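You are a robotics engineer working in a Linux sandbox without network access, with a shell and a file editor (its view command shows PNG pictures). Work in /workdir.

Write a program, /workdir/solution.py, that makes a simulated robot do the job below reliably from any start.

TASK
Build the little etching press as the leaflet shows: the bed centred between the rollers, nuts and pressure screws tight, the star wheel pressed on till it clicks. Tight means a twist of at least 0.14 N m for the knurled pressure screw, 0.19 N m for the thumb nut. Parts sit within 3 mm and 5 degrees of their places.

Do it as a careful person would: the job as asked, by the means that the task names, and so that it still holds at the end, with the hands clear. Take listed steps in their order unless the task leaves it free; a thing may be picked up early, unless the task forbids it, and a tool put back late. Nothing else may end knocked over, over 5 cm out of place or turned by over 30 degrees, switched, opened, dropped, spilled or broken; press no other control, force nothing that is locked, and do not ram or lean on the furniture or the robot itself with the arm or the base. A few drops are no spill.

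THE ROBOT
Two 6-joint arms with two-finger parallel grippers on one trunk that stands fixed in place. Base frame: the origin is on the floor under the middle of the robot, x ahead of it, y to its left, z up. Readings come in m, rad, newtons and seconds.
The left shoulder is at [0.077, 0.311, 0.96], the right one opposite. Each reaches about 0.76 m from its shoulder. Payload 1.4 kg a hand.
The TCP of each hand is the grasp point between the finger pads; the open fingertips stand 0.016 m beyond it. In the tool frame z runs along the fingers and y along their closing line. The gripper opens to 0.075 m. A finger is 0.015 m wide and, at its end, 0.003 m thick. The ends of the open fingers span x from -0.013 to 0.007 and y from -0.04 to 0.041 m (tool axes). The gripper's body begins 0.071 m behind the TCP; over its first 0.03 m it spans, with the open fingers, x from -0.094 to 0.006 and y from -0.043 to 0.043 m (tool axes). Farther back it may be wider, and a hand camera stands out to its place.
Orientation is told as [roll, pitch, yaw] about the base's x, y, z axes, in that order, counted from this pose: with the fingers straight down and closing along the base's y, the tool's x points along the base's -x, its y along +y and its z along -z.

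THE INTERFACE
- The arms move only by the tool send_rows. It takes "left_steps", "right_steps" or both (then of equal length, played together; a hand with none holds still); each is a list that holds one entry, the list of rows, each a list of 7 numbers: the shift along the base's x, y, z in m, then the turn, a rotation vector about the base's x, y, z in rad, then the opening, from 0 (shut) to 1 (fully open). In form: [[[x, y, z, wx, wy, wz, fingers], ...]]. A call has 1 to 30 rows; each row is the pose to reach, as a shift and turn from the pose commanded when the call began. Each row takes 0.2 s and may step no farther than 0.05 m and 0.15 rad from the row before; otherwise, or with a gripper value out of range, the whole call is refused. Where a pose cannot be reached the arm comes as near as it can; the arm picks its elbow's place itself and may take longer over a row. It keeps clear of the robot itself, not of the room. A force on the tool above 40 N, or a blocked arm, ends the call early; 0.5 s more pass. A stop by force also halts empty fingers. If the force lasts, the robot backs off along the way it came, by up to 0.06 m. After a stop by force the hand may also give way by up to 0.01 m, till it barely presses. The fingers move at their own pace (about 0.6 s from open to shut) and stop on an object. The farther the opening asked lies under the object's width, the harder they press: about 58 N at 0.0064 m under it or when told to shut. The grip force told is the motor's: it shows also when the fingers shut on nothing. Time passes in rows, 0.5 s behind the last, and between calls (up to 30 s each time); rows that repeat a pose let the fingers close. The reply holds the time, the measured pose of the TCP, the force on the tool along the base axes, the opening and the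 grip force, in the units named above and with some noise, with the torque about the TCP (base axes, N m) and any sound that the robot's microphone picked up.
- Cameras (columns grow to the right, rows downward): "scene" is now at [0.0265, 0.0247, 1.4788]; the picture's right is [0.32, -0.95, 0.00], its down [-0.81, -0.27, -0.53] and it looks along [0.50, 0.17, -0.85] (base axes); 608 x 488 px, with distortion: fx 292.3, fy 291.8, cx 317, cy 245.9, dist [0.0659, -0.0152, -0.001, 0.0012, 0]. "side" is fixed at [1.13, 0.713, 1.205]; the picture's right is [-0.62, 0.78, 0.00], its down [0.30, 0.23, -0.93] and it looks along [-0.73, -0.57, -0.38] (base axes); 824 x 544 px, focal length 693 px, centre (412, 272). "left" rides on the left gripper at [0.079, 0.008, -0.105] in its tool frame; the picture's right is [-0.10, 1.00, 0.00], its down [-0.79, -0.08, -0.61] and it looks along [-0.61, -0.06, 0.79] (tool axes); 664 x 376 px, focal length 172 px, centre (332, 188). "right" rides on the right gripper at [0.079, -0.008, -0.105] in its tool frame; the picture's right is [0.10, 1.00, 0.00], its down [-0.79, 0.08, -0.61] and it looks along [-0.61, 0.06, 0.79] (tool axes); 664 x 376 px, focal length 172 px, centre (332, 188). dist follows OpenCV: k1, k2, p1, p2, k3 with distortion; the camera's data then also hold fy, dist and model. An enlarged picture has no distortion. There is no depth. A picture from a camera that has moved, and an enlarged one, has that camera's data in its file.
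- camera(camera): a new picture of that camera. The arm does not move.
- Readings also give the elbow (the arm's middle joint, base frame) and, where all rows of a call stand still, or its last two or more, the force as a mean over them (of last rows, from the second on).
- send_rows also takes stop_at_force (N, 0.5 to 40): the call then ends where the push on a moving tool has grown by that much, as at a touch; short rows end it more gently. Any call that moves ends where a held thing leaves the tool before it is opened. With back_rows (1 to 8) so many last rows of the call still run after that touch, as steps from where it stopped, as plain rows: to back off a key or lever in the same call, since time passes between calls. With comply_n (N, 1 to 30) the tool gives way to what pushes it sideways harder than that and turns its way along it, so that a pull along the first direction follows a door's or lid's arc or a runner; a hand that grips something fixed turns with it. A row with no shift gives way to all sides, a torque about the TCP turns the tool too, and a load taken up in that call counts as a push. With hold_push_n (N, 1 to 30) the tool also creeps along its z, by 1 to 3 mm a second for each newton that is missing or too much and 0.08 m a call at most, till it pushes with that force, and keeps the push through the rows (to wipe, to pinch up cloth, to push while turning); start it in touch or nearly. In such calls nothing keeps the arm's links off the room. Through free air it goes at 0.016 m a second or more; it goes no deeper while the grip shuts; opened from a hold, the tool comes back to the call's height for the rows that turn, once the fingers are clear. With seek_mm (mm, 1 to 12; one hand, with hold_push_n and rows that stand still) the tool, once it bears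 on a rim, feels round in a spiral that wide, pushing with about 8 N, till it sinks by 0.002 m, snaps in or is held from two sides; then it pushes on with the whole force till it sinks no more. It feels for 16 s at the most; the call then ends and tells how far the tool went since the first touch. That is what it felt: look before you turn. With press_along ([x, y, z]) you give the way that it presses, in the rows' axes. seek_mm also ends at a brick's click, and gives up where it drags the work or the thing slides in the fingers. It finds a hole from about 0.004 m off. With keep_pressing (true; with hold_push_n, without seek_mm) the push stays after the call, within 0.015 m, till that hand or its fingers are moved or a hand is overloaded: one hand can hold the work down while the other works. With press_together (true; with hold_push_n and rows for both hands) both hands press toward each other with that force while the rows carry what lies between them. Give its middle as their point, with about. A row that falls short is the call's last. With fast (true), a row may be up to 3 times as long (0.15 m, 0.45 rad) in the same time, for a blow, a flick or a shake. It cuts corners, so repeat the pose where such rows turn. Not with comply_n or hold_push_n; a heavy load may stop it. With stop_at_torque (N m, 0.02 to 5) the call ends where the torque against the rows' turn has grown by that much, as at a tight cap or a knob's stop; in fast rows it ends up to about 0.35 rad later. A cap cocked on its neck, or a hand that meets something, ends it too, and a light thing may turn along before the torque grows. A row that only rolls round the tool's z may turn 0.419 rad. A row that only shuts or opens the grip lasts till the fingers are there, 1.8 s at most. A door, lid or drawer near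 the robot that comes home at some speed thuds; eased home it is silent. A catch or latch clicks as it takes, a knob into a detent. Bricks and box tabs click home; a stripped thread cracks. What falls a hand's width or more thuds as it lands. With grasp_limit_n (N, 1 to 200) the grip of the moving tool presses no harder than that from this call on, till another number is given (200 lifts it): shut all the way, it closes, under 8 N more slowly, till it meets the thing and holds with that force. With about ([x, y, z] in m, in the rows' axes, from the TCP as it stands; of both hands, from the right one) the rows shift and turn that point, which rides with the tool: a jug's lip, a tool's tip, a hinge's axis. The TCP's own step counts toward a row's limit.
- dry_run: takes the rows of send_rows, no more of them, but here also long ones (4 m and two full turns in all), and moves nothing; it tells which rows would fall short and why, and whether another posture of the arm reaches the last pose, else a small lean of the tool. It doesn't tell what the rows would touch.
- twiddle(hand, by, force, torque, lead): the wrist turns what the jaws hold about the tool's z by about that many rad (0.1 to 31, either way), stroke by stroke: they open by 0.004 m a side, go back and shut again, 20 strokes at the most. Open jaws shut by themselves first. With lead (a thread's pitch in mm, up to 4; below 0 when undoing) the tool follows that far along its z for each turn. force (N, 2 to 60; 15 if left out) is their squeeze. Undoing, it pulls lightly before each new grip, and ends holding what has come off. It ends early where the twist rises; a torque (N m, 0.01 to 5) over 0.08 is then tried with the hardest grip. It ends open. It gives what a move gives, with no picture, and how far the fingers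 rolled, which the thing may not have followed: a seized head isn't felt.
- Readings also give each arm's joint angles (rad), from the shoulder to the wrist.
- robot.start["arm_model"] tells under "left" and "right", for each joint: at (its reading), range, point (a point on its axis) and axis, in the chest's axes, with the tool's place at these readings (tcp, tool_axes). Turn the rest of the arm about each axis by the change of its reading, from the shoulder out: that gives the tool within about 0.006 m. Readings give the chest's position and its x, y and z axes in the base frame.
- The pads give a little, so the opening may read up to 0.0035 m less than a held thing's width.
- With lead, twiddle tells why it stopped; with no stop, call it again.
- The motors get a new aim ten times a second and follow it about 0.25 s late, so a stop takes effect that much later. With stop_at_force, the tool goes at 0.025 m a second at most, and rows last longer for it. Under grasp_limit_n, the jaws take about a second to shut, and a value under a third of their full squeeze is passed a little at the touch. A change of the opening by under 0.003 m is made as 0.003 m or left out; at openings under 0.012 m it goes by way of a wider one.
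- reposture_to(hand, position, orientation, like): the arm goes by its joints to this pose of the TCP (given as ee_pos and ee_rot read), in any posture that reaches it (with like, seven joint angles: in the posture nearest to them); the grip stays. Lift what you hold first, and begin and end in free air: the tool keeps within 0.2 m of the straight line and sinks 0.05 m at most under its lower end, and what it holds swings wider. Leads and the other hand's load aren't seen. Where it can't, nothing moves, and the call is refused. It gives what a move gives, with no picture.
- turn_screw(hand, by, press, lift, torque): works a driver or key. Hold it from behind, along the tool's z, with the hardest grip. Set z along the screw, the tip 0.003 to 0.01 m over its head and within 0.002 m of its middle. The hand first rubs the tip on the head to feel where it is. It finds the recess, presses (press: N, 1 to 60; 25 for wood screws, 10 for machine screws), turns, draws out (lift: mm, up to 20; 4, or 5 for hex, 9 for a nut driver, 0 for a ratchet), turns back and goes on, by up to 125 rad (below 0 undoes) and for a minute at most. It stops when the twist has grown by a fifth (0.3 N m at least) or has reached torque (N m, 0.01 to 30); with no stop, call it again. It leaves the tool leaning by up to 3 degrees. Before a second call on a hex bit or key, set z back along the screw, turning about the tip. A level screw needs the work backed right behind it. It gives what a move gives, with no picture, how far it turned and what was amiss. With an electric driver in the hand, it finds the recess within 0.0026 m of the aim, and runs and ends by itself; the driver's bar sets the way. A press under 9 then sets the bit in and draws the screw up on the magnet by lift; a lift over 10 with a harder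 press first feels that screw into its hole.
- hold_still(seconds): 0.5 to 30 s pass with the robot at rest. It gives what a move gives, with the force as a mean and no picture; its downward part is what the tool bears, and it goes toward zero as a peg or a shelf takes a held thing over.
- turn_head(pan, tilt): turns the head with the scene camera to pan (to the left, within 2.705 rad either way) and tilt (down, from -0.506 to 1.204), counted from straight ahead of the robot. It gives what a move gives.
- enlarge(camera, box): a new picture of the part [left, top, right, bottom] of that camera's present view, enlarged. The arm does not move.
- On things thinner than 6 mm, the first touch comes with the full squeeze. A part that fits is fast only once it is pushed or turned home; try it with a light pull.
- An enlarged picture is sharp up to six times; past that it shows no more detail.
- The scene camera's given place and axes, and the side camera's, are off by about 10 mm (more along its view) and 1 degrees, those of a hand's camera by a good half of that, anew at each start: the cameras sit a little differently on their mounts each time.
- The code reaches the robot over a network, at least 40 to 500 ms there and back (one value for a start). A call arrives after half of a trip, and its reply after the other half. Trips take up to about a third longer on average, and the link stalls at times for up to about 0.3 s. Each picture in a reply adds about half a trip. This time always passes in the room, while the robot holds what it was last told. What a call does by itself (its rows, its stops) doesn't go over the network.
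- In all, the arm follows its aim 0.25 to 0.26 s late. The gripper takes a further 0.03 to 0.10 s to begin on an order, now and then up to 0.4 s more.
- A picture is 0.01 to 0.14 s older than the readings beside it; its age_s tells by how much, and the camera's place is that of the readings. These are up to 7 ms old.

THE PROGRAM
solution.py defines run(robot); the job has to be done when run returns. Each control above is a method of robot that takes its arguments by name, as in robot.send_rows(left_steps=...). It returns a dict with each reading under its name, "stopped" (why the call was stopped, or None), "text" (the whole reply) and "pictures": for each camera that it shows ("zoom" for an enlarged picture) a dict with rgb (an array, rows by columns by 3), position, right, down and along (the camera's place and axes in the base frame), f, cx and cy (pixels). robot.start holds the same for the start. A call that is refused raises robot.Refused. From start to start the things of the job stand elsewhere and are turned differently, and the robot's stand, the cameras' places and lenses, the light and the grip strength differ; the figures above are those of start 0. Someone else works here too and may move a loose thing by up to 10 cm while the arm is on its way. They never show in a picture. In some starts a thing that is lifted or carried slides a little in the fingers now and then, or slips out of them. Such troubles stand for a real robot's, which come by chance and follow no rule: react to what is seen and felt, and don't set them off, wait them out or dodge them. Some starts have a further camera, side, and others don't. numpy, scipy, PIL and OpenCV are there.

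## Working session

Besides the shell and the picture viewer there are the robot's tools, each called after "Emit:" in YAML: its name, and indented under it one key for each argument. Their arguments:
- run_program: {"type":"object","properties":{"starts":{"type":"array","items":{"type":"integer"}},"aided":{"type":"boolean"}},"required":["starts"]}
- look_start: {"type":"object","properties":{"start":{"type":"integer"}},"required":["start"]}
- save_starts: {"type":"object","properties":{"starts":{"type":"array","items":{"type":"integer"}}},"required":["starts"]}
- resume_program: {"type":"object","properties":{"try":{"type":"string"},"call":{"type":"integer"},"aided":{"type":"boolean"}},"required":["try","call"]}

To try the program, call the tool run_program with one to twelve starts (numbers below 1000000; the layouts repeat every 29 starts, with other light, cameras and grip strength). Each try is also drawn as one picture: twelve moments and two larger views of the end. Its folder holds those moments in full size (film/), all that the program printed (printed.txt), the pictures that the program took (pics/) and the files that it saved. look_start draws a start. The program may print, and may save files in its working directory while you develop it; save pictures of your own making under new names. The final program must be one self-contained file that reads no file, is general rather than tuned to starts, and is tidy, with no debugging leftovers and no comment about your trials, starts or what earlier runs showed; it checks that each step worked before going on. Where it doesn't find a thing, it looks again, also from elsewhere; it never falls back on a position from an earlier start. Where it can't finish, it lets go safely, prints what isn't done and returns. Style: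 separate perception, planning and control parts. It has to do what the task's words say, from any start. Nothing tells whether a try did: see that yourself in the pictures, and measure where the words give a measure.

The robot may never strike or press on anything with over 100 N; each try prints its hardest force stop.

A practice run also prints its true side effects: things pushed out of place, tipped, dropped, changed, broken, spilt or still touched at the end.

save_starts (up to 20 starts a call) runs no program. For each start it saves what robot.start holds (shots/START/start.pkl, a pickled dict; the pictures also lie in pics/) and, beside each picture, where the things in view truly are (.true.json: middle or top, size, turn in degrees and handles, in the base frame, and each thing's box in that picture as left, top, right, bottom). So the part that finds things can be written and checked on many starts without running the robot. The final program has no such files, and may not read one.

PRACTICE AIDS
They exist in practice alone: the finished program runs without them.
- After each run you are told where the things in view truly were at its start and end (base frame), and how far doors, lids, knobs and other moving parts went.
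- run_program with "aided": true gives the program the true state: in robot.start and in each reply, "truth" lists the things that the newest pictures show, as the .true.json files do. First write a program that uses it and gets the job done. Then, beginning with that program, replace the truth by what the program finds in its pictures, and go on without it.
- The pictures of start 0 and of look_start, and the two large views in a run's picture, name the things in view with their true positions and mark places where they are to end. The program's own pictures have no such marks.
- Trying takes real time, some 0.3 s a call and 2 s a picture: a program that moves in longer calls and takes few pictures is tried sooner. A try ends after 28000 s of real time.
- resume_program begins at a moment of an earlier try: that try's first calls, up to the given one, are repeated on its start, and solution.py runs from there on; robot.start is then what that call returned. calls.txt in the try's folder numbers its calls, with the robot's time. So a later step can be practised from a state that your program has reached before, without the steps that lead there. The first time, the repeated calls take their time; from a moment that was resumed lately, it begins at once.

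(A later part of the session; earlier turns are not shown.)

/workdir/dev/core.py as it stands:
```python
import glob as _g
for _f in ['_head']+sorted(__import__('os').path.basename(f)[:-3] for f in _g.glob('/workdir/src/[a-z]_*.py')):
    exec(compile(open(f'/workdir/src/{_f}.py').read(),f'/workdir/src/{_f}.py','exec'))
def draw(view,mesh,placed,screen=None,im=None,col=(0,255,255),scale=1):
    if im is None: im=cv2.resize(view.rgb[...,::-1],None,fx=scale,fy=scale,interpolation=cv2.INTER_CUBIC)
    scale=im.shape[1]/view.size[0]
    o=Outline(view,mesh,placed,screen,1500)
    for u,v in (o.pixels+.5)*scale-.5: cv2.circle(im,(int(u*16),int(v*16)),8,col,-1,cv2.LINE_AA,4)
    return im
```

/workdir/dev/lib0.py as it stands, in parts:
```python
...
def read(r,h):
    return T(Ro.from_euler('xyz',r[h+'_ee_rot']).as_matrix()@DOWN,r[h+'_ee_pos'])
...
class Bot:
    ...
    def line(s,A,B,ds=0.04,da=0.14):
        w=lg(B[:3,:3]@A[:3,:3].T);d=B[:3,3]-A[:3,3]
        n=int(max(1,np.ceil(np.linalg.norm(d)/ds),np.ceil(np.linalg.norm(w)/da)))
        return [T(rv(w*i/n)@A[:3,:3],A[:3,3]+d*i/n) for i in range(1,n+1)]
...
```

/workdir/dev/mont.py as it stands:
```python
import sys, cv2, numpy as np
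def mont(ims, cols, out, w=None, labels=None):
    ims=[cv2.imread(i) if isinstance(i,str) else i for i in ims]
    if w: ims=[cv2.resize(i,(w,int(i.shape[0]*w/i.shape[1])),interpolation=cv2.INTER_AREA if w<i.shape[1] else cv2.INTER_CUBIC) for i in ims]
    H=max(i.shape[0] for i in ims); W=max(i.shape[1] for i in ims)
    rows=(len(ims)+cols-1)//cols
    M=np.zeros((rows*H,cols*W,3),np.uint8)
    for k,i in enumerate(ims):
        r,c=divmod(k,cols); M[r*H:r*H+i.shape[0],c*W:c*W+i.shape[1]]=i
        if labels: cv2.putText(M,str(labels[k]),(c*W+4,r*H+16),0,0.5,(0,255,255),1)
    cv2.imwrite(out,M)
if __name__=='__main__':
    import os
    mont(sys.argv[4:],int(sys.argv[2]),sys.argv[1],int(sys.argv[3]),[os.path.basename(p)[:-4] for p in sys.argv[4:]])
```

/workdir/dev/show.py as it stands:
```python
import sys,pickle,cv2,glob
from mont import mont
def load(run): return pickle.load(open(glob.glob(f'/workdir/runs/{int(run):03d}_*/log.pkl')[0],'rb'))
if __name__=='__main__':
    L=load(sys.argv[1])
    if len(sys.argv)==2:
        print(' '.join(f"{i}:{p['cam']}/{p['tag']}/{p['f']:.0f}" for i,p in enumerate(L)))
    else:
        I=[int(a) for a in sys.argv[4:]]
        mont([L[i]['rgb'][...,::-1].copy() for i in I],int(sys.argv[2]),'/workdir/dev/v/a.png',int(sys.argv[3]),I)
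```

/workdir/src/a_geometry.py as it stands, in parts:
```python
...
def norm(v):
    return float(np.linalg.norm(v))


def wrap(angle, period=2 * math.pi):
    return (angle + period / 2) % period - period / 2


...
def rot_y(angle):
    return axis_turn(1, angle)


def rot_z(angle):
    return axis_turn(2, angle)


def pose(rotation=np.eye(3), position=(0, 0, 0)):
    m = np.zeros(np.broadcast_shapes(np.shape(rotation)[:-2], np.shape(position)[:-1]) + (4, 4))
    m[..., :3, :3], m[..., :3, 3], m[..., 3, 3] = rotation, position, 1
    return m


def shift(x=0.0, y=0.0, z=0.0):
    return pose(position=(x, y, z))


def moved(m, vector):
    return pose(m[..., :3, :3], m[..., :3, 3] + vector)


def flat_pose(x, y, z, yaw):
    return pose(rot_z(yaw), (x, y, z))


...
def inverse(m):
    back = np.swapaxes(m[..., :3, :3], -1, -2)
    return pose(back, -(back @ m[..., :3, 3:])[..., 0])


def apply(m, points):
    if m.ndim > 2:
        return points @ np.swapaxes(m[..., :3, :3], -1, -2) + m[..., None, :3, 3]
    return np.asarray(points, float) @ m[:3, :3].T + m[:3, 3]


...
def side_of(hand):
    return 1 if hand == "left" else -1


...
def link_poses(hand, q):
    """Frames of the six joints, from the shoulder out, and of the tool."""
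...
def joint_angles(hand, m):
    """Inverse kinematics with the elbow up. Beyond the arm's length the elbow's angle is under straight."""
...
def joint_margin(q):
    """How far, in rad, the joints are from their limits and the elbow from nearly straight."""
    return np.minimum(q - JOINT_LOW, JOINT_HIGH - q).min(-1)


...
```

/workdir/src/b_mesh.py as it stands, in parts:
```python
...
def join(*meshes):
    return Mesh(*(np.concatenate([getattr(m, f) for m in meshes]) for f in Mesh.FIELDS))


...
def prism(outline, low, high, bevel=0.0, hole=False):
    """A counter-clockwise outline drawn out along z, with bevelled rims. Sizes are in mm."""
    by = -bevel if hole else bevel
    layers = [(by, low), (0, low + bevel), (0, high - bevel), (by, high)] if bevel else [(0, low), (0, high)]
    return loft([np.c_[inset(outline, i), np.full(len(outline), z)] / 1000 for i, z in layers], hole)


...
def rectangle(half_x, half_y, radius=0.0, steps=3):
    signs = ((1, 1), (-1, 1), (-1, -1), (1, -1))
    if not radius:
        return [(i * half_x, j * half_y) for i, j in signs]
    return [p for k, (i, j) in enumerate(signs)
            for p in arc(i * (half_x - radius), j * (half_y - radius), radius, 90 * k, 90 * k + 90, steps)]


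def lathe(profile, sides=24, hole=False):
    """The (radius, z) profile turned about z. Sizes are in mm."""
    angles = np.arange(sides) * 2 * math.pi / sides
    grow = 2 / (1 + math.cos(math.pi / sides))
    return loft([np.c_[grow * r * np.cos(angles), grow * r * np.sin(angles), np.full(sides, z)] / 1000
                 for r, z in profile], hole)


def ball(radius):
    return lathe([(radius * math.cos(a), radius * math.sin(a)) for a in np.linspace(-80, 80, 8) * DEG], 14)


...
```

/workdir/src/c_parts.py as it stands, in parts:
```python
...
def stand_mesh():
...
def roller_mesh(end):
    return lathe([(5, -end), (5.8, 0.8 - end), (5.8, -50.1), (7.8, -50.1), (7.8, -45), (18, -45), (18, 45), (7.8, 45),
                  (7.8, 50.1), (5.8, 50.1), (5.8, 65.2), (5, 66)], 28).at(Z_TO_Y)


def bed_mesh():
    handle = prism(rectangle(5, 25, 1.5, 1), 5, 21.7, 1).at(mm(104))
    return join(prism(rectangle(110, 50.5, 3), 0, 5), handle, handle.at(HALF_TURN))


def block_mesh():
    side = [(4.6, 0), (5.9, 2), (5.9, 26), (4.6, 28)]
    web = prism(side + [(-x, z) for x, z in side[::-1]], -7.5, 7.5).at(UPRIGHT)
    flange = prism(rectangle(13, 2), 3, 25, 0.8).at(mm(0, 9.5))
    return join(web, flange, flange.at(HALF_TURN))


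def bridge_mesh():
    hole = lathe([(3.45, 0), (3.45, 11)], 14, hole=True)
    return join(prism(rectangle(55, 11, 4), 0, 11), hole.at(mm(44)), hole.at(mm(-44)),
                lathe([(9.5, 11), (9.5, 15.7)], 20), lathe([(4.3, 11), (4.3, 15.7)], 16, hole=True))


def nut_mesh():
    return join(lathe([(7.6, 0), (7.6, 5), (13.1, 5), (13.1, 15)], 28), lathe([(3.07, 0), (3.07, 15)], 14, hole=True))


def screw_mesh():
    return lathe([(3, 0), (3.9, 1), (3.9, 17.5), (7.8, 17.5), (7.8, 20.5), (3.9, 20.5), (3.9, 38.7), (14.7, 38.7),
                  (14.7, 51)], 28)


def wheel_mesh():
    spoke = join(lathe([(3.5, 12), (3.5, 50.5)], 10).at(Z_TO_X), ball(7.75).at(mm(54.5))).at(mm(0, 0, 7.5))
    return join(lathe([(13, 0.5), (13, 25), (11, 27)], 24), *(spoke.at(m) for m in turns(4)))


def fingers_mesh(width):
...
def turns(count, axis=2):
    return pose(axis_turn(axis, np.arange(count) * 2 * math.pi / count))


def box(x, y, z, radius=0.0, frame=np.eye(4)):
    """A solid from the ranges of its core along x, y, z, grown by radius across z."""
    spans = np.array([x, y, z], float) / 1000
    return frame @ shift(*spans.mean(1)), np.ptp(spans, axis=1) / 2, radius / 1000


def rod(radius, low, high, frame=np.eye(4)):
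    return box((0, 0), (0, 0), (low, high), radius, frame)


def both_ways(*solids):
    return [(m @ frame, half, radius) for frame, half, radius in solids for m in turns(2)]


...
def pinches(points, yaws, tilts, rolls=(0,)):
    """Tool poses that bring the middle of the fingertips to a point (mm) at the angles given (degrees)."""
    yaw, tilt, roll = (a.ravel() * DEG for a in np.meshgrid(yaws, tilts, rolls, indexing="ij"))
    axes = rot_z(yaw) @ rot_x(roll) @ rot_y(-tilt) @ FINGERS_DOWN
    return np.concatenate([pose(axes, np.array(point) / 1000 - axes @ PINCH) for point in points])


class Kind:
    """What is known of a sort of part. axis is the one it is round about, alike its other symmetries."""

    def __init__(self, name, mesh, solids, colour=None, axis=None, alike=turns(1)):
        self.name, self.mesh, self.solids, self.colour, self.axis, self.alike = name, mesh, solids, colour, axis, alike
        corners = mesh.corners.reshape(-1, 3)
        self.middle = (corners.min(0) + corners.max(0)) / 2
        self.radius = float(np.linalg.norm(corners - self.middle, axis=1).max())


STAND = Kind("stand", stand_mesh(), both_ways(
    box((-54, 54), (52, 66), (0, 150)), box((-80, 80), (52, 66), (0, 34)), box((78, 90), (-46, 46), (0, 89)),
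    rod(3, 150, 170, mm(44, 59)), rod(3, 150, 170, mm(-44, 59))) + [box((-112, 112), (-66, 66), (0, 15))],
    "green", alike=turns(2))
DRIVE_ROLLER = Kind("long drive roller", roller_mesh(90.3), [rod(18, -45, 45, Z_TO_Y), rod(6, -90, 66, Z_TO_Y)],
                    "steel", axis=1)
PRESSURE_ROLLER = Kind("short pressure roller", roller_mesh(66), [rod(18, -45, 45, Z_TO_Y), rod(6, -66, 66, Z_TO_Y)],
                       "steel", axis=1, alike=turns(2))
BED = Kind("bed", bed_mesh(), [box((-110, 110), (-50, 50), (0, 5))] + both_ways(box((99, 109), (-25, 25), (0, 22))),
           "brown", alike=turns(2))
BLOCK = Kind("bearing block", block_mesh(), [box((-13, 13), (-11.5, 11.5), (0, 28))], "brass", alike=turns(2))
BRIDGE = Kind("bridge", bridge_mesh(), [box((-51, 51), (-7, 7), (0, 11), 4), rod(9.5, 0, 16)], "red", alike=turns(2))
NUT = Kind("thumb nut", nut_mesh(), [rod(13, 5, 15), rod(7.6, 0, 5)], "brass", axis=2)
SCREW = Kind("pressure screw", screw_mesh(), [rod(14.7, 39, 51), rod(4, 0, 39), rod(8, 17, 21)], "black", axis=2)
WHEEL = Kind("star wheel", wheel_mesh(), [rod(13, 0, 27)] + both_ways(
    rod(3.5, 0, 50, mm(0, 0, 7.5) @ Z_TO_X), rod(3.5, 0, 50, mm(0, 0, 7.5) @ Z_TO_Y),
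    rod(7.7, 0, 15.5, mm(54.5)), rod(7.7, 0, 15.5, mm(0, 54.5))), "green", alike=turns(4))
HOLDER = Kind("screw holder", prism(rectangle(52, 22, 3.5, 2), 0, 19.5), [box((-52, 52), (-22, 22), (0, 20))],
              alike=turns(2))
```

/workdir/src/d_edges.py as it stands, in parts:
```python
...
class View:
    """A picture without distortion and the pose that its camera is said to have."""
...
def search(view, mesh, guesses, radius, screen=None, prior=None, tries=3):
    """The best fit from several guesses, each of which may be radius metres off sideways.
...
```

```bash
cd /workdir && python - <<'EOF'
s=open('src/c_parts.py').read()
i=s.index("class Kind:")
s=s[:i]+'''class Kind:
    """What is known of a sort of part: alike are the turns that leave it the same, axis the one it is
    round about, grasps the tool poses that hold it and width the opening at which they do."""

    def __init__(self, name, mesh, solids, colour=None, alike=turns(2), axis=None, grasps=None, width=0):
        self.name, self.mesh, self.solids, self.colour, self.alike, self.axis = name, mesh, solids, colour, alike, axis
        self.grasps, self.width = grasps, width / 1000
        corners = mesh.corners.reshape(-1, 3)
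        self.middle = (corners.min(0) + corners.max(0)) / 2
        self.radius = float(np.linalg.norm(corners - self.middle, axis=1).max())


TILTS = np.arange(-10, 51, 5)
ROLLER_GRASPS = pinches([(0, y, 0) for y in (-12, 0, 12)], (90, -90), np.arange(0, 41, 5))
STAND = Kind("stand", stand_mesh(), both_ways(
    box((-54, 54), (52, 66), (0, 150)), box((-80, 80), (52, 66), (0, 34)), box((78, 90), (-46, 46), (0, 89)),
    rod(3, 150, 170, mm(44, 59)), rod(3, 150, 170, mm(-44, 59))) + [box((-112, 112), (-66, 66), (0, 15))], "green")
DRIVE_ROLLER = Kind("long drive roller", roller_mesh(90.3), [rod(18, -45, 45, Z_TO_Y), rod(6, -90, 66, Z_TO_Y)],
                    "steel", turns(36, 1), 1, ROLLER_GRASPS, 36)
PRESSURE_ROLLER = Kind("short pressure roller", roller_mesh(66), [rod(18, -45, 45, Z_TO_Y), rod(6, -66, 66, Z_TO_Y)],
                       "steel", np.concatenate([turns(36, 1), HALF_TURN @ turns(36, 1)]), 1, ROLLER_GRASPS[::1], 36)
BED = Kind("bed", bed_mesh(), [box((-110, 110), (-50, 50), (0, 5))] + both_ways(box((99, 109), (-25, 25), (0, 22))),
           "brown", grasps=pinches([(-104, 0, 19)], (90, -90), TILTS), width=10)
BLOCK = Kind("bearing block", block_mesh(), [box((-13, 13), (-11.5, 11.5), (0, 28))], "brass",
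             grasps=pinches([(0, 0, 24.5)], (0,), TILTS), width=23)
BRIDGE = Kind("bridge", bridge_mesh(), [box((-51, 51), (-7, 7), (0, 11), 4), rod(9.5, 0, 16)], "red",
              grasps=pinches([(x, 0, 11.5) for x in (0, -22, -44)], (0,), TILTS), width=22)
NUT = Kind("thumb nut", nut_mesh(), [rod(13, 5, 15), rod(7.6, 0, 5)], "brass", turns(36), 2,
           pinches([(0, 0, 12)], (0,), TILTS), 26)
SCREW = Kind("pressure screw", screw_mesh(), [rod(14.7, 39, 51), rod(4, 0, 39), rod(8, 17, 21)], "black", turns(36), 2,
             pinches([(0, 0, 45)], (0,), TILTS), 29)
WHEEL = Kind("star wheel", wheel_mesh(), [rod(13, 0, 27)] + both_ways(
    rod(3.5, 0, 50, mm(0, 0, 7.5) @ Z_TO_X), rod(3.5, 0, 50, mm(0, 0, 7.5) @ Z_TO_Y),
    rod(7.7, 0, 15.5, mm(54.5)), rod(7.7, 0, 15.5, mm(0, 54.5))), "green", turns(36), 2,
    pinches([(0, 0, 24)], (0,), TILTS), 26)
HOLDER = Kind("screw holder", prism(rectangle(52, 22, 3.5, 2), 0, 19.5), [box((-52, 52), (-22, 22), (0, 20))])
CRADLE = Kind("roller cradle", prism(rectangle(70, 41), 0, 14), [box((-70, 70), (-41, 41), (0, 14))])
'''
open('src/c_parts.py','w').write(s)
EOF
cat > src/h_room.py <<'EOF'
# ======================================================================================
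# Planning: how much room the arm has
# ======================================================================================
def finger_balls():
    """Balls (x, y, z, radius in mm) that fill a finger whose inner face is at y = 0."""
    heights, backs, halves = (-52, -39, -19, 1, 14.4), (-90, -53, -36, -19, -5), (10.5, 8, 4.4, 2.5, 1.6)
    balls = []
    for z in (14.4, 10, 5, -1, -8, -17, -27, -39, -52):
        radius, back = np.interp(z, heights, halves), np.interp(z, heights, backs)
        count = int((7 - back) / max(2 * radius, 6.5)) + 1
        spare = min(3.0, max(0.0, -0.1 * z))
        balls += [(x, radius + 0.05 * (14 - z), z, radius + spare) for x in np.linspace(back + radius, 7 - radius, count)]
    return np.array(balls) / 1000


FINGER_BALLS = finger_balls()
BODY_BALLS = np.array([(x, y, -78, 22) for x in (-78, -44, -10) for y in (-29, 0, 29)]
                      + [(-44, 0, z, 40) for z in (-110, -140, -170)]
                      + [(x, 0, -116, 10) for x in (10, 30, 50)] + [(88, 0, -117, 24)]) / 1000
LINK_BALLS = ((2, np.array([(x, 0, 60, 42) for x in (60, 110, 160, 205, 245)]) / 1000),
              (3, np.array([(0, 0, -37, 42)]) / 1000))


def hand_balls(width):
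    one = FINGER_BALLS + [0, width / 2, 0, 0]
    return np.concatenate([one, one * [1, -1, 1, 1], BODY_BALLS])


def solid_balls(solids):
    """Balls that roughly fill the solids."""
    balls = []
    for frame, half, grown in solids:
        half = half + [grown, grown, 0]
        radius = max(half.min(), 0.006)
        lines = [np.linspace(-1, 1, int(h / radius) + 1) * (h - radius) if h > radius else [0] for h in half]
        balls += [np.r_[apply(frame, p), radius] for p in itertools.product(*lines)]
    return np.array(balls)


def placed_solids(kind, at):
    return [(at @ frame, half, grown) for frame, half, grown in kind.solids]


def gaps(points, solid):
    frame, half, grown = solid
    over = np.abs((points - frame[:3, 3]) @ frame[:3, :3]) - half
    across = np.hypot(*np.maximum(over[:, :2], 0).T) + np.minimum(over[:, :2].max(1), 0) - grown
    return np.hypot(np.maximum(across, 0), np.maximum(over[:, 2], 0)) + np.minimum(np.maximum(across, over[:, 2]), 0)


class Room:
    """The table's height and the solids on it."""
    FAR = 0.03

    def __init__(self, table, solids):
        self.table, self.solids = table, solids

    def gap(self, centres, radii):
        """For each set of balls the least gap to a solid, up to FAR."""
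        points, radii = centres.reshape(-1, 3), np.broadcast_to(radii, centres.shape[:-1]).ravel()
        least = np.full(len(points), self.FAR)
        low, high = points.min(0) - 0.07, points.max(0) + 0.07
        for solid in self.solids:
            frame, half, grown = solid
            extent = np.abs(frame[:3, :3]) @ (half + [grown, grown, 0])
            if (frame[:3, 3] + extent < low).any() or (frame[:3, 3] - extent > high).any():
                continue
            near = np.flatnonzero(points[:, 2] - radii < frame[2, 3] + extent[2] + self.FAR)
            least[near] = np.minimum(least[near], gaps(points[near], solid) - radii[near])
        return least.reshape(centres.shape[:-1]).min(-1)

    def clearance(self, hand, q, balls):
        """For each posture the gap of the arm, with these balls on its tool, to the solids and to the table."""
        links = link_poses(hand, q)
        groups = [(links[-1], balls)] + [(links[k], some) for k, some in LINK_BALLS]
        centres = np.concatenate([apply(m, some[:, :3]) for m, some in groups], -2)
        radii = np.concatenate([some[:, 3] for _, some in groups])
        return self.gap(centres, radii), (centres[..., 2] - radii).min(-1) - self.table

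    def ease(self, hand, tools, width, way):
        """From 0 (impossible) to 1: how freely the hand gets to each tool pose by the shift way, backwards."""
        flat = tools.reshape(-1, 4, 4)
        steps = [moved(flat, way * share) for share in (0, 0.25, 0.6, 1)]
        postures = [joint_angles(hand, m) for m in steps]
        result = np.clip(np.min([joint_margin(q) for q in postures], 0) / 0.25, 0, 1) ** 0.5
        for q in postures:
            left = np.flatnonzero(result > 0)
            if len(left):
                beside, under = self.clearance(hand, q[left], hand_balls(width))
                result[left] = np.minimum(result[left], np.clip(beside / 0.005, 0, 1) * (under > 0.0005))
        return result.reshape(tools.shape[:-2])
EOF
cat > dev/layouts.py <<'EOF'
from core import *; import json,glob
KIND={'press stand':STAND,'long drive roller':DRIVE_ROLLER,'short pressure roller':PRESSURE_ROLLER,'press bed':BED,'bearing block':BLOCK,'bridge':BRIDGE,'knurled pressure screw':SCREW,'thumb nut':NUT,'star wheel':WHEEL,'roller cradle':CRADLE,'screw holder':HOLDER}
def from_truth(T):
    out=[];cr=[t for t in T if t['name']=='roller cradle'];sc=[t for t in T if 'pressure screw' in t['name']]
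    ro=[t for t in T if t['name'].endswith(' roller')]
    for t in T:
        k=KIND.get(t['name']);x,y,z=t['centre'];a=t['yaw']*DEG
        if k is None or k is HOLDER: continue
        if k is STAND: m=flat_pose(x,y,.74,a%math.pi-math.pi/2)
        elif k.axis==1:
            a=wrap(cr[0]['yaw']*DEG+math.pi/2,math.pi) if cr else 0;m=flat_pose(x,y,z,a)@shift(*-k.middle)
        elif k is SCREW: m=flat_pose(x,y,.742,0)
        else: m=flat_pose(x,y,.74,a+math.pi/2)
        out.append((k,m))
    if len(sc)==2:
        a,b=(np.array(t['centre']) for t in sc);out.append((HOLDER,flat_pose(*(a+b)[:2]/2,.74,math.atan2(*(a-b)[1::-1]))))
    return out
def layout(s):
    T=[]
    for f in sorted(glob.glob(f'/workdir/shots/{s%29}/pics/*.true.json')):
        T+=[t for t in json.load(open(f))['things'] if not any(u['name']==t['name'] and u['centre']==t['centre'] for u in T)]
    return from_truth(T)
EOF
cat > dev/p1.py <<'EOF'
from layouts import *;import time
SEATS=[(DRIVE_ROLLER,mm(0,0,70.7),.095),(BED,mm(0,0,88.9),.07),(PRESSURE_ROLLER,mm(0,0,111.9),.055)]+[(BLOCK,mm(0,y,117.7),.04) for y in(59,-59)]+[(BRIDGE,mm(0,y,149.7),.026) for y in(59,-59)]+[(NUT,mm(x,y,160.7),.016) for x in(44,-44) for y in(59,-59)]+[(SCREW,mm(0,y,145.7),.028) for y in(59,-59)]+[(WHEEL,mm(0,-68,70.7)@UPRIGHT,0)]
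t0=time.time()
for s in range(29):
    L=layout(s);S=[m for k,m in L if k is STAND][0];done=[];line=[]
    for k,seat,lift in SEATS:
        cands=[i for i,(kk,m) in enumerate(L) if kk is k]
        if not cands: line.append('?');continue
        G=k.alike[None]@k.grasps[:,None];way=EZ*lift if lift else -S[:3,1]*.03
        base=[x for kk,m in L for x in placed_solids(kk,m)]+done
        put={h:Room(.74,[x for kk,m in L if kk in(STAND,HOLDER,CRADLE) for x in placed_solids(kk,m)]+done).ease(h,S@seat@G,k.width+.008,way).max(1) for h in HANDS}
        take={(h,i):Room(.74,base).ease(h,L[i][1]@G,k.width+.016,EZ*.04).max(1) for h in HANDS for i in cands}
        (h,i),v=max(((key,np.minimum(t,put[key[0]]).max()) for key,t in take.items()),key=lambda x:x[1])
        if v>.15: line.append(f'{h[0].upper()}{min(int(v*10),9)}  ')
        else:
            i=max(cands,key=lambda i:max(take[h,i].max() for h in HANDS))
            f=lambda v:'l' if v[0]>.15 and v[1]<=.15 else 'r' if v[1]>.15 and v[0]<=.15 else 'b' if v[0]>.15 else '!'
            line.append(f([take[h,i].max() for h in HANDS])+'>'+f([put[h].max() for h in HANDS])+' ')
        L.pop(i);done+=placed_solids(k,S@seat)
    print(f'{s:2d} {S[0,3]:.2f} {S[1,3]:5.2f}',' '.join(line))
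print(time.time()-t0)
EOF
cd dev && python p1.py
```

```text
 0 0.42  0.13 l>!  L8   L2   L7   R5   L9   !>b  L9   L9   L9   L9   R9   R9   R9  
 1 0.53  0.06 l>!  L9   L1   L5   R5   L9   L9   L9   L9   R9   R9   R9   R9   R9  
 2 0.51  0.08 l>!  L9   L2   L5   R5   L9   !>b  L9   L9   L9   R9   R9   R9   R9  
 3 0.56  0.09 l>!  L9   L1   L5   R4   L9   L9   L9   L9   L9   L9   r>l  R9   R9  
 4 0.47  0.04 l>!  L8   L2   R5   R5   L9   !>b  L9   L9   L9   R9   R9   R9   R9  
 5 0.54  0.15 l>!  L9   L1   L5   !>b  L9   !>b  L9   L9   r>l  R9   r>l  R9   R9  
 6 0.45  0.03 l>!  L9   L2   L5   R5   L9   L9   L9   L9   L9   L9   R9   R9   R9  
 7 0.53  0.08 l>!  L9   L9   r>l  R4   L9   L9   L9   L9   L9   R9   R9   R9   R9  
 8 0.50 -0.03 l>!  L8   L1   L5   R5   L9   L9   R9   R9   R9   R9   R9   R9   R9  
 9 0.58  0.08 l>!  R8   L1   L5   R5   L9   !>b  L9   L9   R9   R9   r>l  R9   R9  
10 0.40  0.04 l>!  L9   L2   R5   R5   L9   !>b  L9   L9   L9   R9   R9   R9   R7  
11 0.49  0.10 l>!  L9   L9   L5   L5   !>l  !>b  L9   L9   L9   L9   R9   R9   R8  
12 0.56  0.03 l>!  R8   L1   R5   R4   L9   L9   L9   L9   L9   R9   R9   R9   R9  
13 0.62  0.14 l>!  L7   l>!  L5   L5   L9   !>l  L9   L9   L9   R9   r>l  r>l  R9  
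14 0.50 -0.01 l>!  L8   L1   L5   R5   !>b  !>b  L9   R9   R9   R9   R9   R9   R9  
15 0.45  0.09 l>!  L9   L2   r>l  !>b  L9   L9   L9   L9   L9   R9   R9   R9   R9  
16 0.54  0.05 l>!  L8   L1   L5   R5   L9   !>b  L9   L9   R9   R9   R9   R9   R9  
17 0.58 -0.02 l>!  L8   l>r  L5   R5   !>b  !>b  R8   R9   R9   R9   R9   R9   R9  
18 0.54  0.15 l>!  L9   L2   L5   L5   L9   !>b  L9   L9   L9   L9   r>l  R9   R9  
19 0.52  0.10 l>!  L9   L2   L5   R5   L9   !>b  L9   L9   L9   R9   R9   R9   R9  
20 0.42  0.15 l>!  L9   L2   L5   R5   L5   !>b  L9   L9   L9   L9   L9   R9   R9  
21 0.55  0.04 l>!  L8   L1   L5   R5   L9   !>b  L9   L9   R9   R9   R9   R9   R9  
22 0.50  0.09 l>!  L9   L9   L5   !>b  L9   L9   L9   L9   L9   R9   R9   R9   R9  
23 0.52  0.13 l>!  L9   L2   L5   !>b  L9   !>b  L9   L9   R9   R9   r>l  R9   R9  
24 0.43  0.03 l>!  L8   L2   R5   R6   L9   L9   L9   L9   L9   R9   R9   R9   R8  
25 0.57  0.05 l>!  R8   L1   L5   R4   L9   !>b  L9   R9   R9   R9   R7   R9   R9  
26 0.59  0.08 l>!  L8   L1   L5   R5   L9   L9   L9   L9   L9   R9   r>l  R9   R9  
27 0.52  0.20 l>!  L9   L2   L5   L4   L9   L2   L9   L9   L9   L9   r>l  R9   L9  
28 0.43  0.15 l>!  L8   L2   L4   R4   L9   !>b  L9   L9   L9   L9   R9   R9   R9  
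49.72847652435303
```

```bash
cd /workdir/dev && cat > m12.py <<'EOF'
from core import *; from show import load; from mont import mont
L=load(5);out=[]
for i in(22,25,16):
    p=L[i];v=View(p);r=p['read'];tool=pose(Rotation.from_euler('xyz',r['left_ee_rot']).as_matrix()@FINGERS_DOWN,r['left_ee_pos'])
    m=fingers_mesh(r['left_gripper_width']);g=inverse(v.told)@tool
    f=search(v,m,[g@pose(rot_y(a)@rot_z(b)) for a in(-.1,0,.1) for b in(-.05,0,.05)],.04);print(f.score)
    im=draw(v,m,f.placed)
    im=draw(v,prism(rectangle(48,43),-86,-68).at(mm(-44)),f.placed,im=im,col=(0,0,255))
    im=draw(v,lathe([(30,-170),(30,-86)]).at(mm(-44)),f.placed,im=im,col=(0,255,0))
    im=draw(v,join(ball(18).at(mm(88,9,-117)),lathe([(4,-14),(4,88)],8).at(mm(0,4,-116)@Z_TO_X)),f.placed,im=im,col=(255,0,0))
    out.append(im[:480,100:])
mont(out,3,'v/a.png',640)
EOF
python m12.py
```

```text
0.6937436942194215
0.7770810583879243
0.6732835890473498
```

View /workdir/dev/v/a.png

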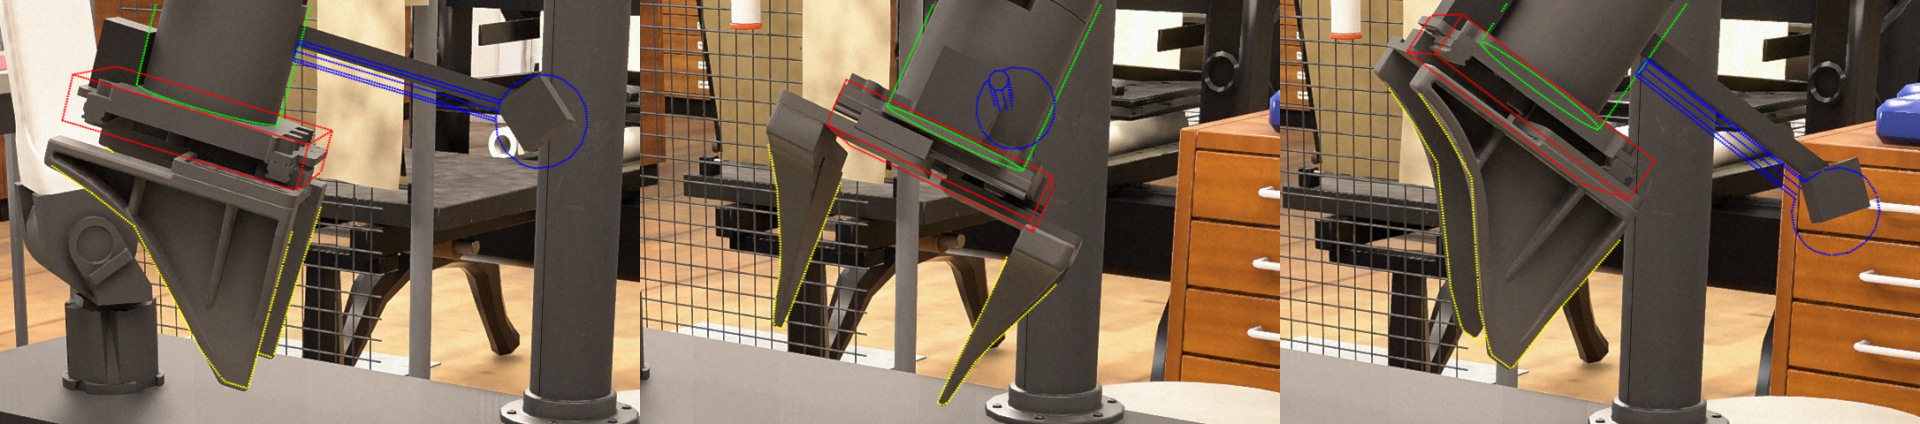

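```bash
cd /workdir && python - <<'EOF'
s=open('src/h_room.py').read()
i=s.index("BODY_BALLS =");j=s.index("LINK_BALLS")
s=s[:i]+'''BODY_BALLS = np.array([(x, y, -77, 11) for x in np.linspace(-81, -6, 6) for y in (-34, 34)]
                      + [(x, y, -77, 11) for x in (-81, -6) for y in (-17, 0, 17)]
                      + [(-44, 0, z, 34) for z in (-100, -135, -170)] + [(-76, 0, -100, 19)]
                      + [(x, 3, -120, 9) for x in np.linspace(-2, 62, 6)] + [(87, 9, -119, 22)]) / 1000
'''+s[j:]
s=s.replace('''def hand_balls(width):
    one = FINGER_BALLS + [0, width / 2, 0, 0]
    return np.concatenate([one, one * [1, -1, 1, 1], BODY_BALLS])''','''def hand_balls(hand, width):
    one = FINGER_BALLS + [0, width / 2, 0, 0]
    return np.concatenate([one, one * [1, -1, 1, 1], BODY_BALLS * [1, side_of(hand), 1, 1]])''').replace("hand_balls(width))","hand_balls(hand, width))")
s=s.replace("spare = min(3.0, max(0.0, -0.1 * z))","spare = 0").replace("        spare = 0\n","").replace("radius + spare)","radius)")
s=s.replace("(-90, -53, -36, -19, -5), (10.5, 8, 4.4, 2.5, 1.6)","(-92, -60, -38, -19, -5), (10.5, 8, 4.4, 2.5, 1.6)")
open('src/h_room.py','w').write(s)
s=open('src/c_parts.py').read()
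s=s.replace("pinches([(0, y, 0) for y in (-12, 0, 12)], (90, -90), np.arange(0, 41, 5))","pinches([(0, y, 3) for y in (-16, -8, 0, 8, 16)], (90, -90), np.arange(15, 41, 5))").replace("ROLLER_GRASPS[::1]","ROLLER_GRASPS")
open('src/c_parts.py','w').write(s)
EOF
cat > dev/p2.py <<'EOF'
from layouts import *
np.set_printoptions(precision=1,suppress=True,linewidth=220)
k=DRIVE_ROLLER;room=Room(0,placed_solids(STAND,np.eye(4)))
for up in (0,10,20):
  print('up',up,'rows lean 0,10,20,30; cols tilt 0..45 (best over offset)')
  for lean in (0,10,20,30):
    out=[]
    for t in range(0,46,5):
        G=pinches([(0,y,3) for y in range(-40,41,4)],(90,),(t,));b=hand_balls('left',.044)
        g=room.gap(apply(mm(0,0,70.7+up)@pose(rot_y(-lean*DEG))@G,b[:,:3]),b[:,3]);out.append(f'{g.max()*1e3:5.1f}@{g.argmax()*4-40:3d}')
    print(*out)
EOF
cd dev && python p2.py
```

```text
up 0 rows lean 0,10,20,30; cols tilt 0..45 (best over offset)
 -1.0@-40   0.8@-40   2.5@-32   1.3@-24   2.4@-16   4.1@ -8   5.1@  0   5.6@  8   6.1@ 16   3.6@ 20
 -1.0@-40   0.7@-40   1.3@-32   1.1@-24   0.2@-16   0.6@ -8   2.6@  0   5.0@  8   5.6@ 16   2.7@ 20
 -1.0@-40   0.7@-40   1.3@-32   2.0@-24   2.8@-16   2.1@ -8  -1.1@ -4  -1.4@  0  -1.6@ 12  -3.9@ 24
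 -1.0@-40   0.7@-40   1.3@-32   2.0@-24   4.7@-12   5.3@ -4   4.0@  0   2.6@  4  -1.2@ 12  -6.1@ 16
up 10 rows lean 0,10,20,30; cols tilt 0..45 (best over offset)
 -1.0@-40   0.8@-40   3.7@-32   6.2@-24   6.0@-16   5.8@-12   6.5@  0   7.7@  8   8.5@ 16   8.5@ 24
 -1.0@-40   0.8@-40   2.5@-32   2.1@-28   4.0@-16   4.9@ -8   5.3@  0   5.8@  8   6.8@ 16   7.2@ 24
 -1.0@-40   0.9@-36   3.0@-32   3.2@-24   3.5@-16   4.0@ -8   5.1@  0   3.1@  8   0.4@  8   0.3@ 20
 -0.7@-40   3.3@-36   5.8@-28   6.4@-20   8.6@ -8   7.3@ -4   5.1@  0   2.6@  4   0.8@ 12  -1.4@ 20
up 20 rows lean 0,10,20,30; cols tilt 0..45 (best over offset)
 -0.6@-40   4.1@-36   4.5@-28   6.7@-24   7.5@-16   9.5@ -8  11.1@  0  12.6@ 12  15.0@ 20  12.1@ 28
 -1.0@-40   0.8@-40   3.7@-32   5.8@-24   5.2@-16   5.7@ -8   7.3@  0   8.9@  8   9.1@ 16  10.7@ 28
 -1.0@-40   0.9@-36   3.6@-32   4.1@-24   6.5@-16   8.5@ -4  10.5@  8   8.4@ 12   6.9@ 16   3.9@ 20
  1.9@-40   5.4@-36   6.8@-28   7.6@-20  10.0@ -8  12.1@  0   8.9@  4   6.4@  8   3.5@ 12   0.3@ 16
```

```bash
cd /workdir && python - <<'EOF'
s=open('src/c_parts.py').read()
s=s.replace("pinches([(0, y, 3) for y in (-16, -8, 0, 8, 16)], (90, -90), np.arange(15, 41, 5))","pinches([(0, y, 3) for y in range(-16, 17, 4)], (90, -90), np.arange(15, 41, 5))")
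open('src/c_parts.py','w').write(s)
EOF
cat > dev/p3.py <<'EOF'
from layouts import *;import time
for s in range(29):
    L=layout(s);S=[m for k,m in L if k is STAND][0];line=[];done=[]
    for k,seat,lift in [(DRIVE_ROLLER,mm(0,0,76.7),.085),(PRESSURE_ROLLER,mm(0,0,111.9),.05)]:
        P=[m for kk,m in L if kk is k][0]
        G=k.alike[None]@k.grasps[:,None];h='left'
        put=Room(.74,placed_solids(STAND,S)).ease(h,S@seat@G,k.width+.008,EZ*lift)
        take=Room(.74,[x for kk,m in L for x in placed_solids(kk,m)]).ease(h,P@G,k.width+.016,EZ*.04)
        v=np.minimum(put.max(1),take.max(1));c=v.argmax()
        pr=Room(.74,placed_solids(STAND,S)).ease('right',S@seat@G,k.width+.008,EZ*lift).max()
        qt=joint_angles(h,P@G[c,take[c].argmax()]);qp=joint_angles(h,S@seat@G[c,put[c].argmax()])
        line.append(f'{v[c]:.2f} (take {take.max():.2f} put {put.max():.2f} R{pr:.2f}) y{c//12*4-16:3d} t{c%6*5+15} lean {wrap(take[c].argmax()*10,180):4.0f} {wrap(put[c].argmax()*10,180):4.0f} j6 {qt[5]/DEG:4.0f} {qp[5]/DEG:4.0f}')
    print(f'{s:2d} {S[0,3]:.2f} {S[1,3]:5.2f}',' | '.join(line))
EOF
cd dev && python p3.py
```

```text
 0 0.42  0.13 0.00 (take 0.82 put 1.00 R1.00) y-16 t15 lean    0    0 j6   62  123 | 0.82 (take 0.82 put 1.00 R1.00) y-16 t15 lean    0    0 j6   68  -62
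 1 0.53  0.06 0.00 (take 0.82 put 1.00 R1.00) y-16 t15 lean    0    0 j6   58  119 | 0.82 (take 0.82 put 1.00 R1.00) y-16 t15 lean    0   10 j6   64  -64
 2 0.51  0.08 0.82 (take 0.82 put 1.00 R1.00) y 16 t15 lean    0  -30 j6  -91  -55 | 0.82 (take 0.82 put 1.00 R1.00) y  0 t15 lean    0   10 j6  -89  -53
 3 0.56  0.09 0.82 (take 0.82 put 1.00 R1.00) y-16 t15 lean    0  -30 j6   47  105 | 0.82 (take 0.82 put 1.00 R1.00) y-12 t15 lean    0  -60 j6   54  100
 4 0.47  0.04 0.80 (take 0.82 put 1.00 R1.00) y 16 t15 lean    0  -30 j6 -109  -54 | 0.82 (take 0.82 put 1.00 R1.00) y -4 t15 lean    0  -50 j6   77  -58
 5 0.54  0.15 0.78 (take 0.82 put 1.00 R1.00) y 16 t15 lean    0  -30 j6 -109  -72 | 0.82 (take 0.82 put 1.00 R1.00) y -4 t15 lean    0   10 j6   76  -70
 6 0.45  0.03 0.82 (take 0.82 put 1.00 R1.00) y 16 t15 lean    0  -30 j6  -90  -59 | 0.82 (take 0.82 put 1.00 R1.00) y -8 t15 lean    0    0 j6  -89  -58
 7 0.53  0.08 0.78 (take 1.00 put 1.00 R1.00) y 16 t15 lean   20  -30 j6 -109  -63 | 1.00 (take 1.00 put 1.00 R1.00) y-16 t15 lean    0   10 j6   76  -62
 8 0.50 -0.03 0.00 (take 0.82 put 1.00 R1.00) y-16 t15 lean    0    0 j6   51  127 | 0.82 (take 0.82 put 1.00 R1.00) y -8 t15 lean    0   20 j6   57  -54
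 9 0.58  0.08 0.67 (take 0.82 put 1.00 R1.00) y 16 t15 lean    0  -30 j6 -112  -63 | 0.82 (take 0.82 put 1.00 R1.00) y-16 t15 lean    0   20 j6 -108  -62
10 0.40  0.04 0.00 (take 0.82 put 1.00 R1.00) y-16 t15 lean    0    0 j6   65  122 | 0.82 (take 0.82 put 1.00 R1.00) y-16 t15 lean    0    0 j6   71  -62
11 0.49  0.10 0.68 (take 1.00 put 1.00 R1.00) y-16 t15 lean    0  -30 j6   72  111 | 1.00 (take 1.00 put 1.00 R1.00) y-16 t15 lean    0   10 j6   78  -75
12 0.56  0.03 0.63 (take 0.82 put 1.00 R1.00) y 16 t15 lean    0  -30 j6 -112  -60 | 0.82 (take 0.82 put 1.00 R1.00) y-12 t15 lean    0   20 j6   77  -59
13 0.62  0.14 0.82 (take 0.82 put 1.00 R0.00) y-16 t15 lean    0  -30 j6  105  103 | 0.82 (take 0.82 put 1.00 R1.00) y-12 t15 lean    0  -60 j6  102   98
14 0.50 -0.01 0.00 (take 0.82 put 1.00 R1.00) y-16 t15 lean    0    0 j6   63  134 | 0.82 (take 0.82 put 1.00 R1.00) y-16 t15 lean    0   10 j6   67  -48
15 0.45  0.09 0.82 (take 0.82 put 1.00 R1.00) y 16 t15 lean    0  -30 j6 -101  -67 | 0.82 (take 0.82 put 1.00 R1.00) y -8 t15 lean    0    0 j6   85  -67
16 0.54  0.05 0.00 (take 0.82 put 1.00 R1.00) y-16 t15 lean    0    0 j6   63  118 | 0.82 (take 0.82 put 1.00 R1.00) y -4 t15 lean    0   10 j6   66  -63
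17 0.58 -0.02 0.82 (take 0.82 put 1.00 R1.00) y 16 t15 lean    0  -30 j6  -97  -67 | 0.82 (take 0.82 put 1.00 R1.00) y-12 t15 lean    0   30 j6   87  -67
18 0.54  0.15 0.34 (take 0.82 put 1.00 R1.00) y-12 t15 lean    0  -30 j6   61  116 | 0.82 (take 0.82 put 1.00 R1.00) y-16 t15 lean    0   10 j6   66  -70
19 0.52  0.10 0.00 (take 0.82 put 1.00 R1.00) y-16 t15 lean    0    0 j6   62  117 | 0.82 (take 0.82 put 1.00 R1.00) y-12 t15 lean    0   10 j6   66  -65
20 0.42  0.15 0.00 (take 0.82 put 1.00 R1.00) y-16 t15 lean    0    0 j6   43  117 | 0.82 (take 0.82 put 1.00 R1.00) y -8 t15 lean    0    0 j6   49  -64
21 0.55  0.04 0.35 (take 0.82 put 1.00 R1.00) y 12 t15 lean    0  -30 j6 -116  -59 | 0.82 (take 0.82 put 1.00 R1.00) y -8 t15 lean    0   20 j6   70  -58
22 0.50  0.09 0.69 (take 1.00 put 1.00 R1.00) y 16 t15 lean   10  -30 j6 -109  -59 | 1.00 (take 1.00 put 1.00 R1.00) y-16 t15 lean    0    0 j6   70  -59
23 0.52  0.13 0.19 (take 0.82 put 1.00 R1.00) y-12 t15 lean    0  -40 j6   61  117 | 0.82 (take 0.82 put 1.00 R1.00) y-12 t15 lean    0   10 j6   66  -68
24 0.43  0.03 0.82 (take 0.82 put 1.00 R1.00) y 16 t15 lean    0  -30 j6  -83  -60 | 0.82 (take 0.82 put 1.00 R1.00) y-12 t15 lean    0    0 j6  -84  -61
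25 0.57  0.05 0.82 (take 0.82 put 1.00 R1.00) y 16 t15 lean    0  -30 j6  -74  -70 | 0.82 (take 0.82 put 1.00 R1.00) y  4 t15 lean    0  -50 j6  -75  -73
26 0.59  0.08 0.50 (take 0.82 put 1.00 R1.00) y-16 t15 lean    0  -30 j6   55  114 | 0.82 (take 0.82 put 1.00 R1.00) y-12 t15 lean    0   20 j6   59  -70
27 0.52  0.20 0.82 (take 0.82 put 1.00 R0.78) y-16 t15 lean    0  -30 j6   45  100 | 0.82 (take 0.82 put 1.00 R1.00) y -8 t15 lean    0  -50 j6   50   98
28 0.43  0.15 0.00 (take 0.82 put 1.00 R1.00) y-16 t15 lean    0    0 j6   60  119 | 0.82 (take 0.82 put 1.00 R1.00) y -8 t15 lean    0    0 j6   62  -62
```

```bash
cd /workdir/dev && python show.py 5 2 800 3 27 29 31
```

```text
(no output)
```

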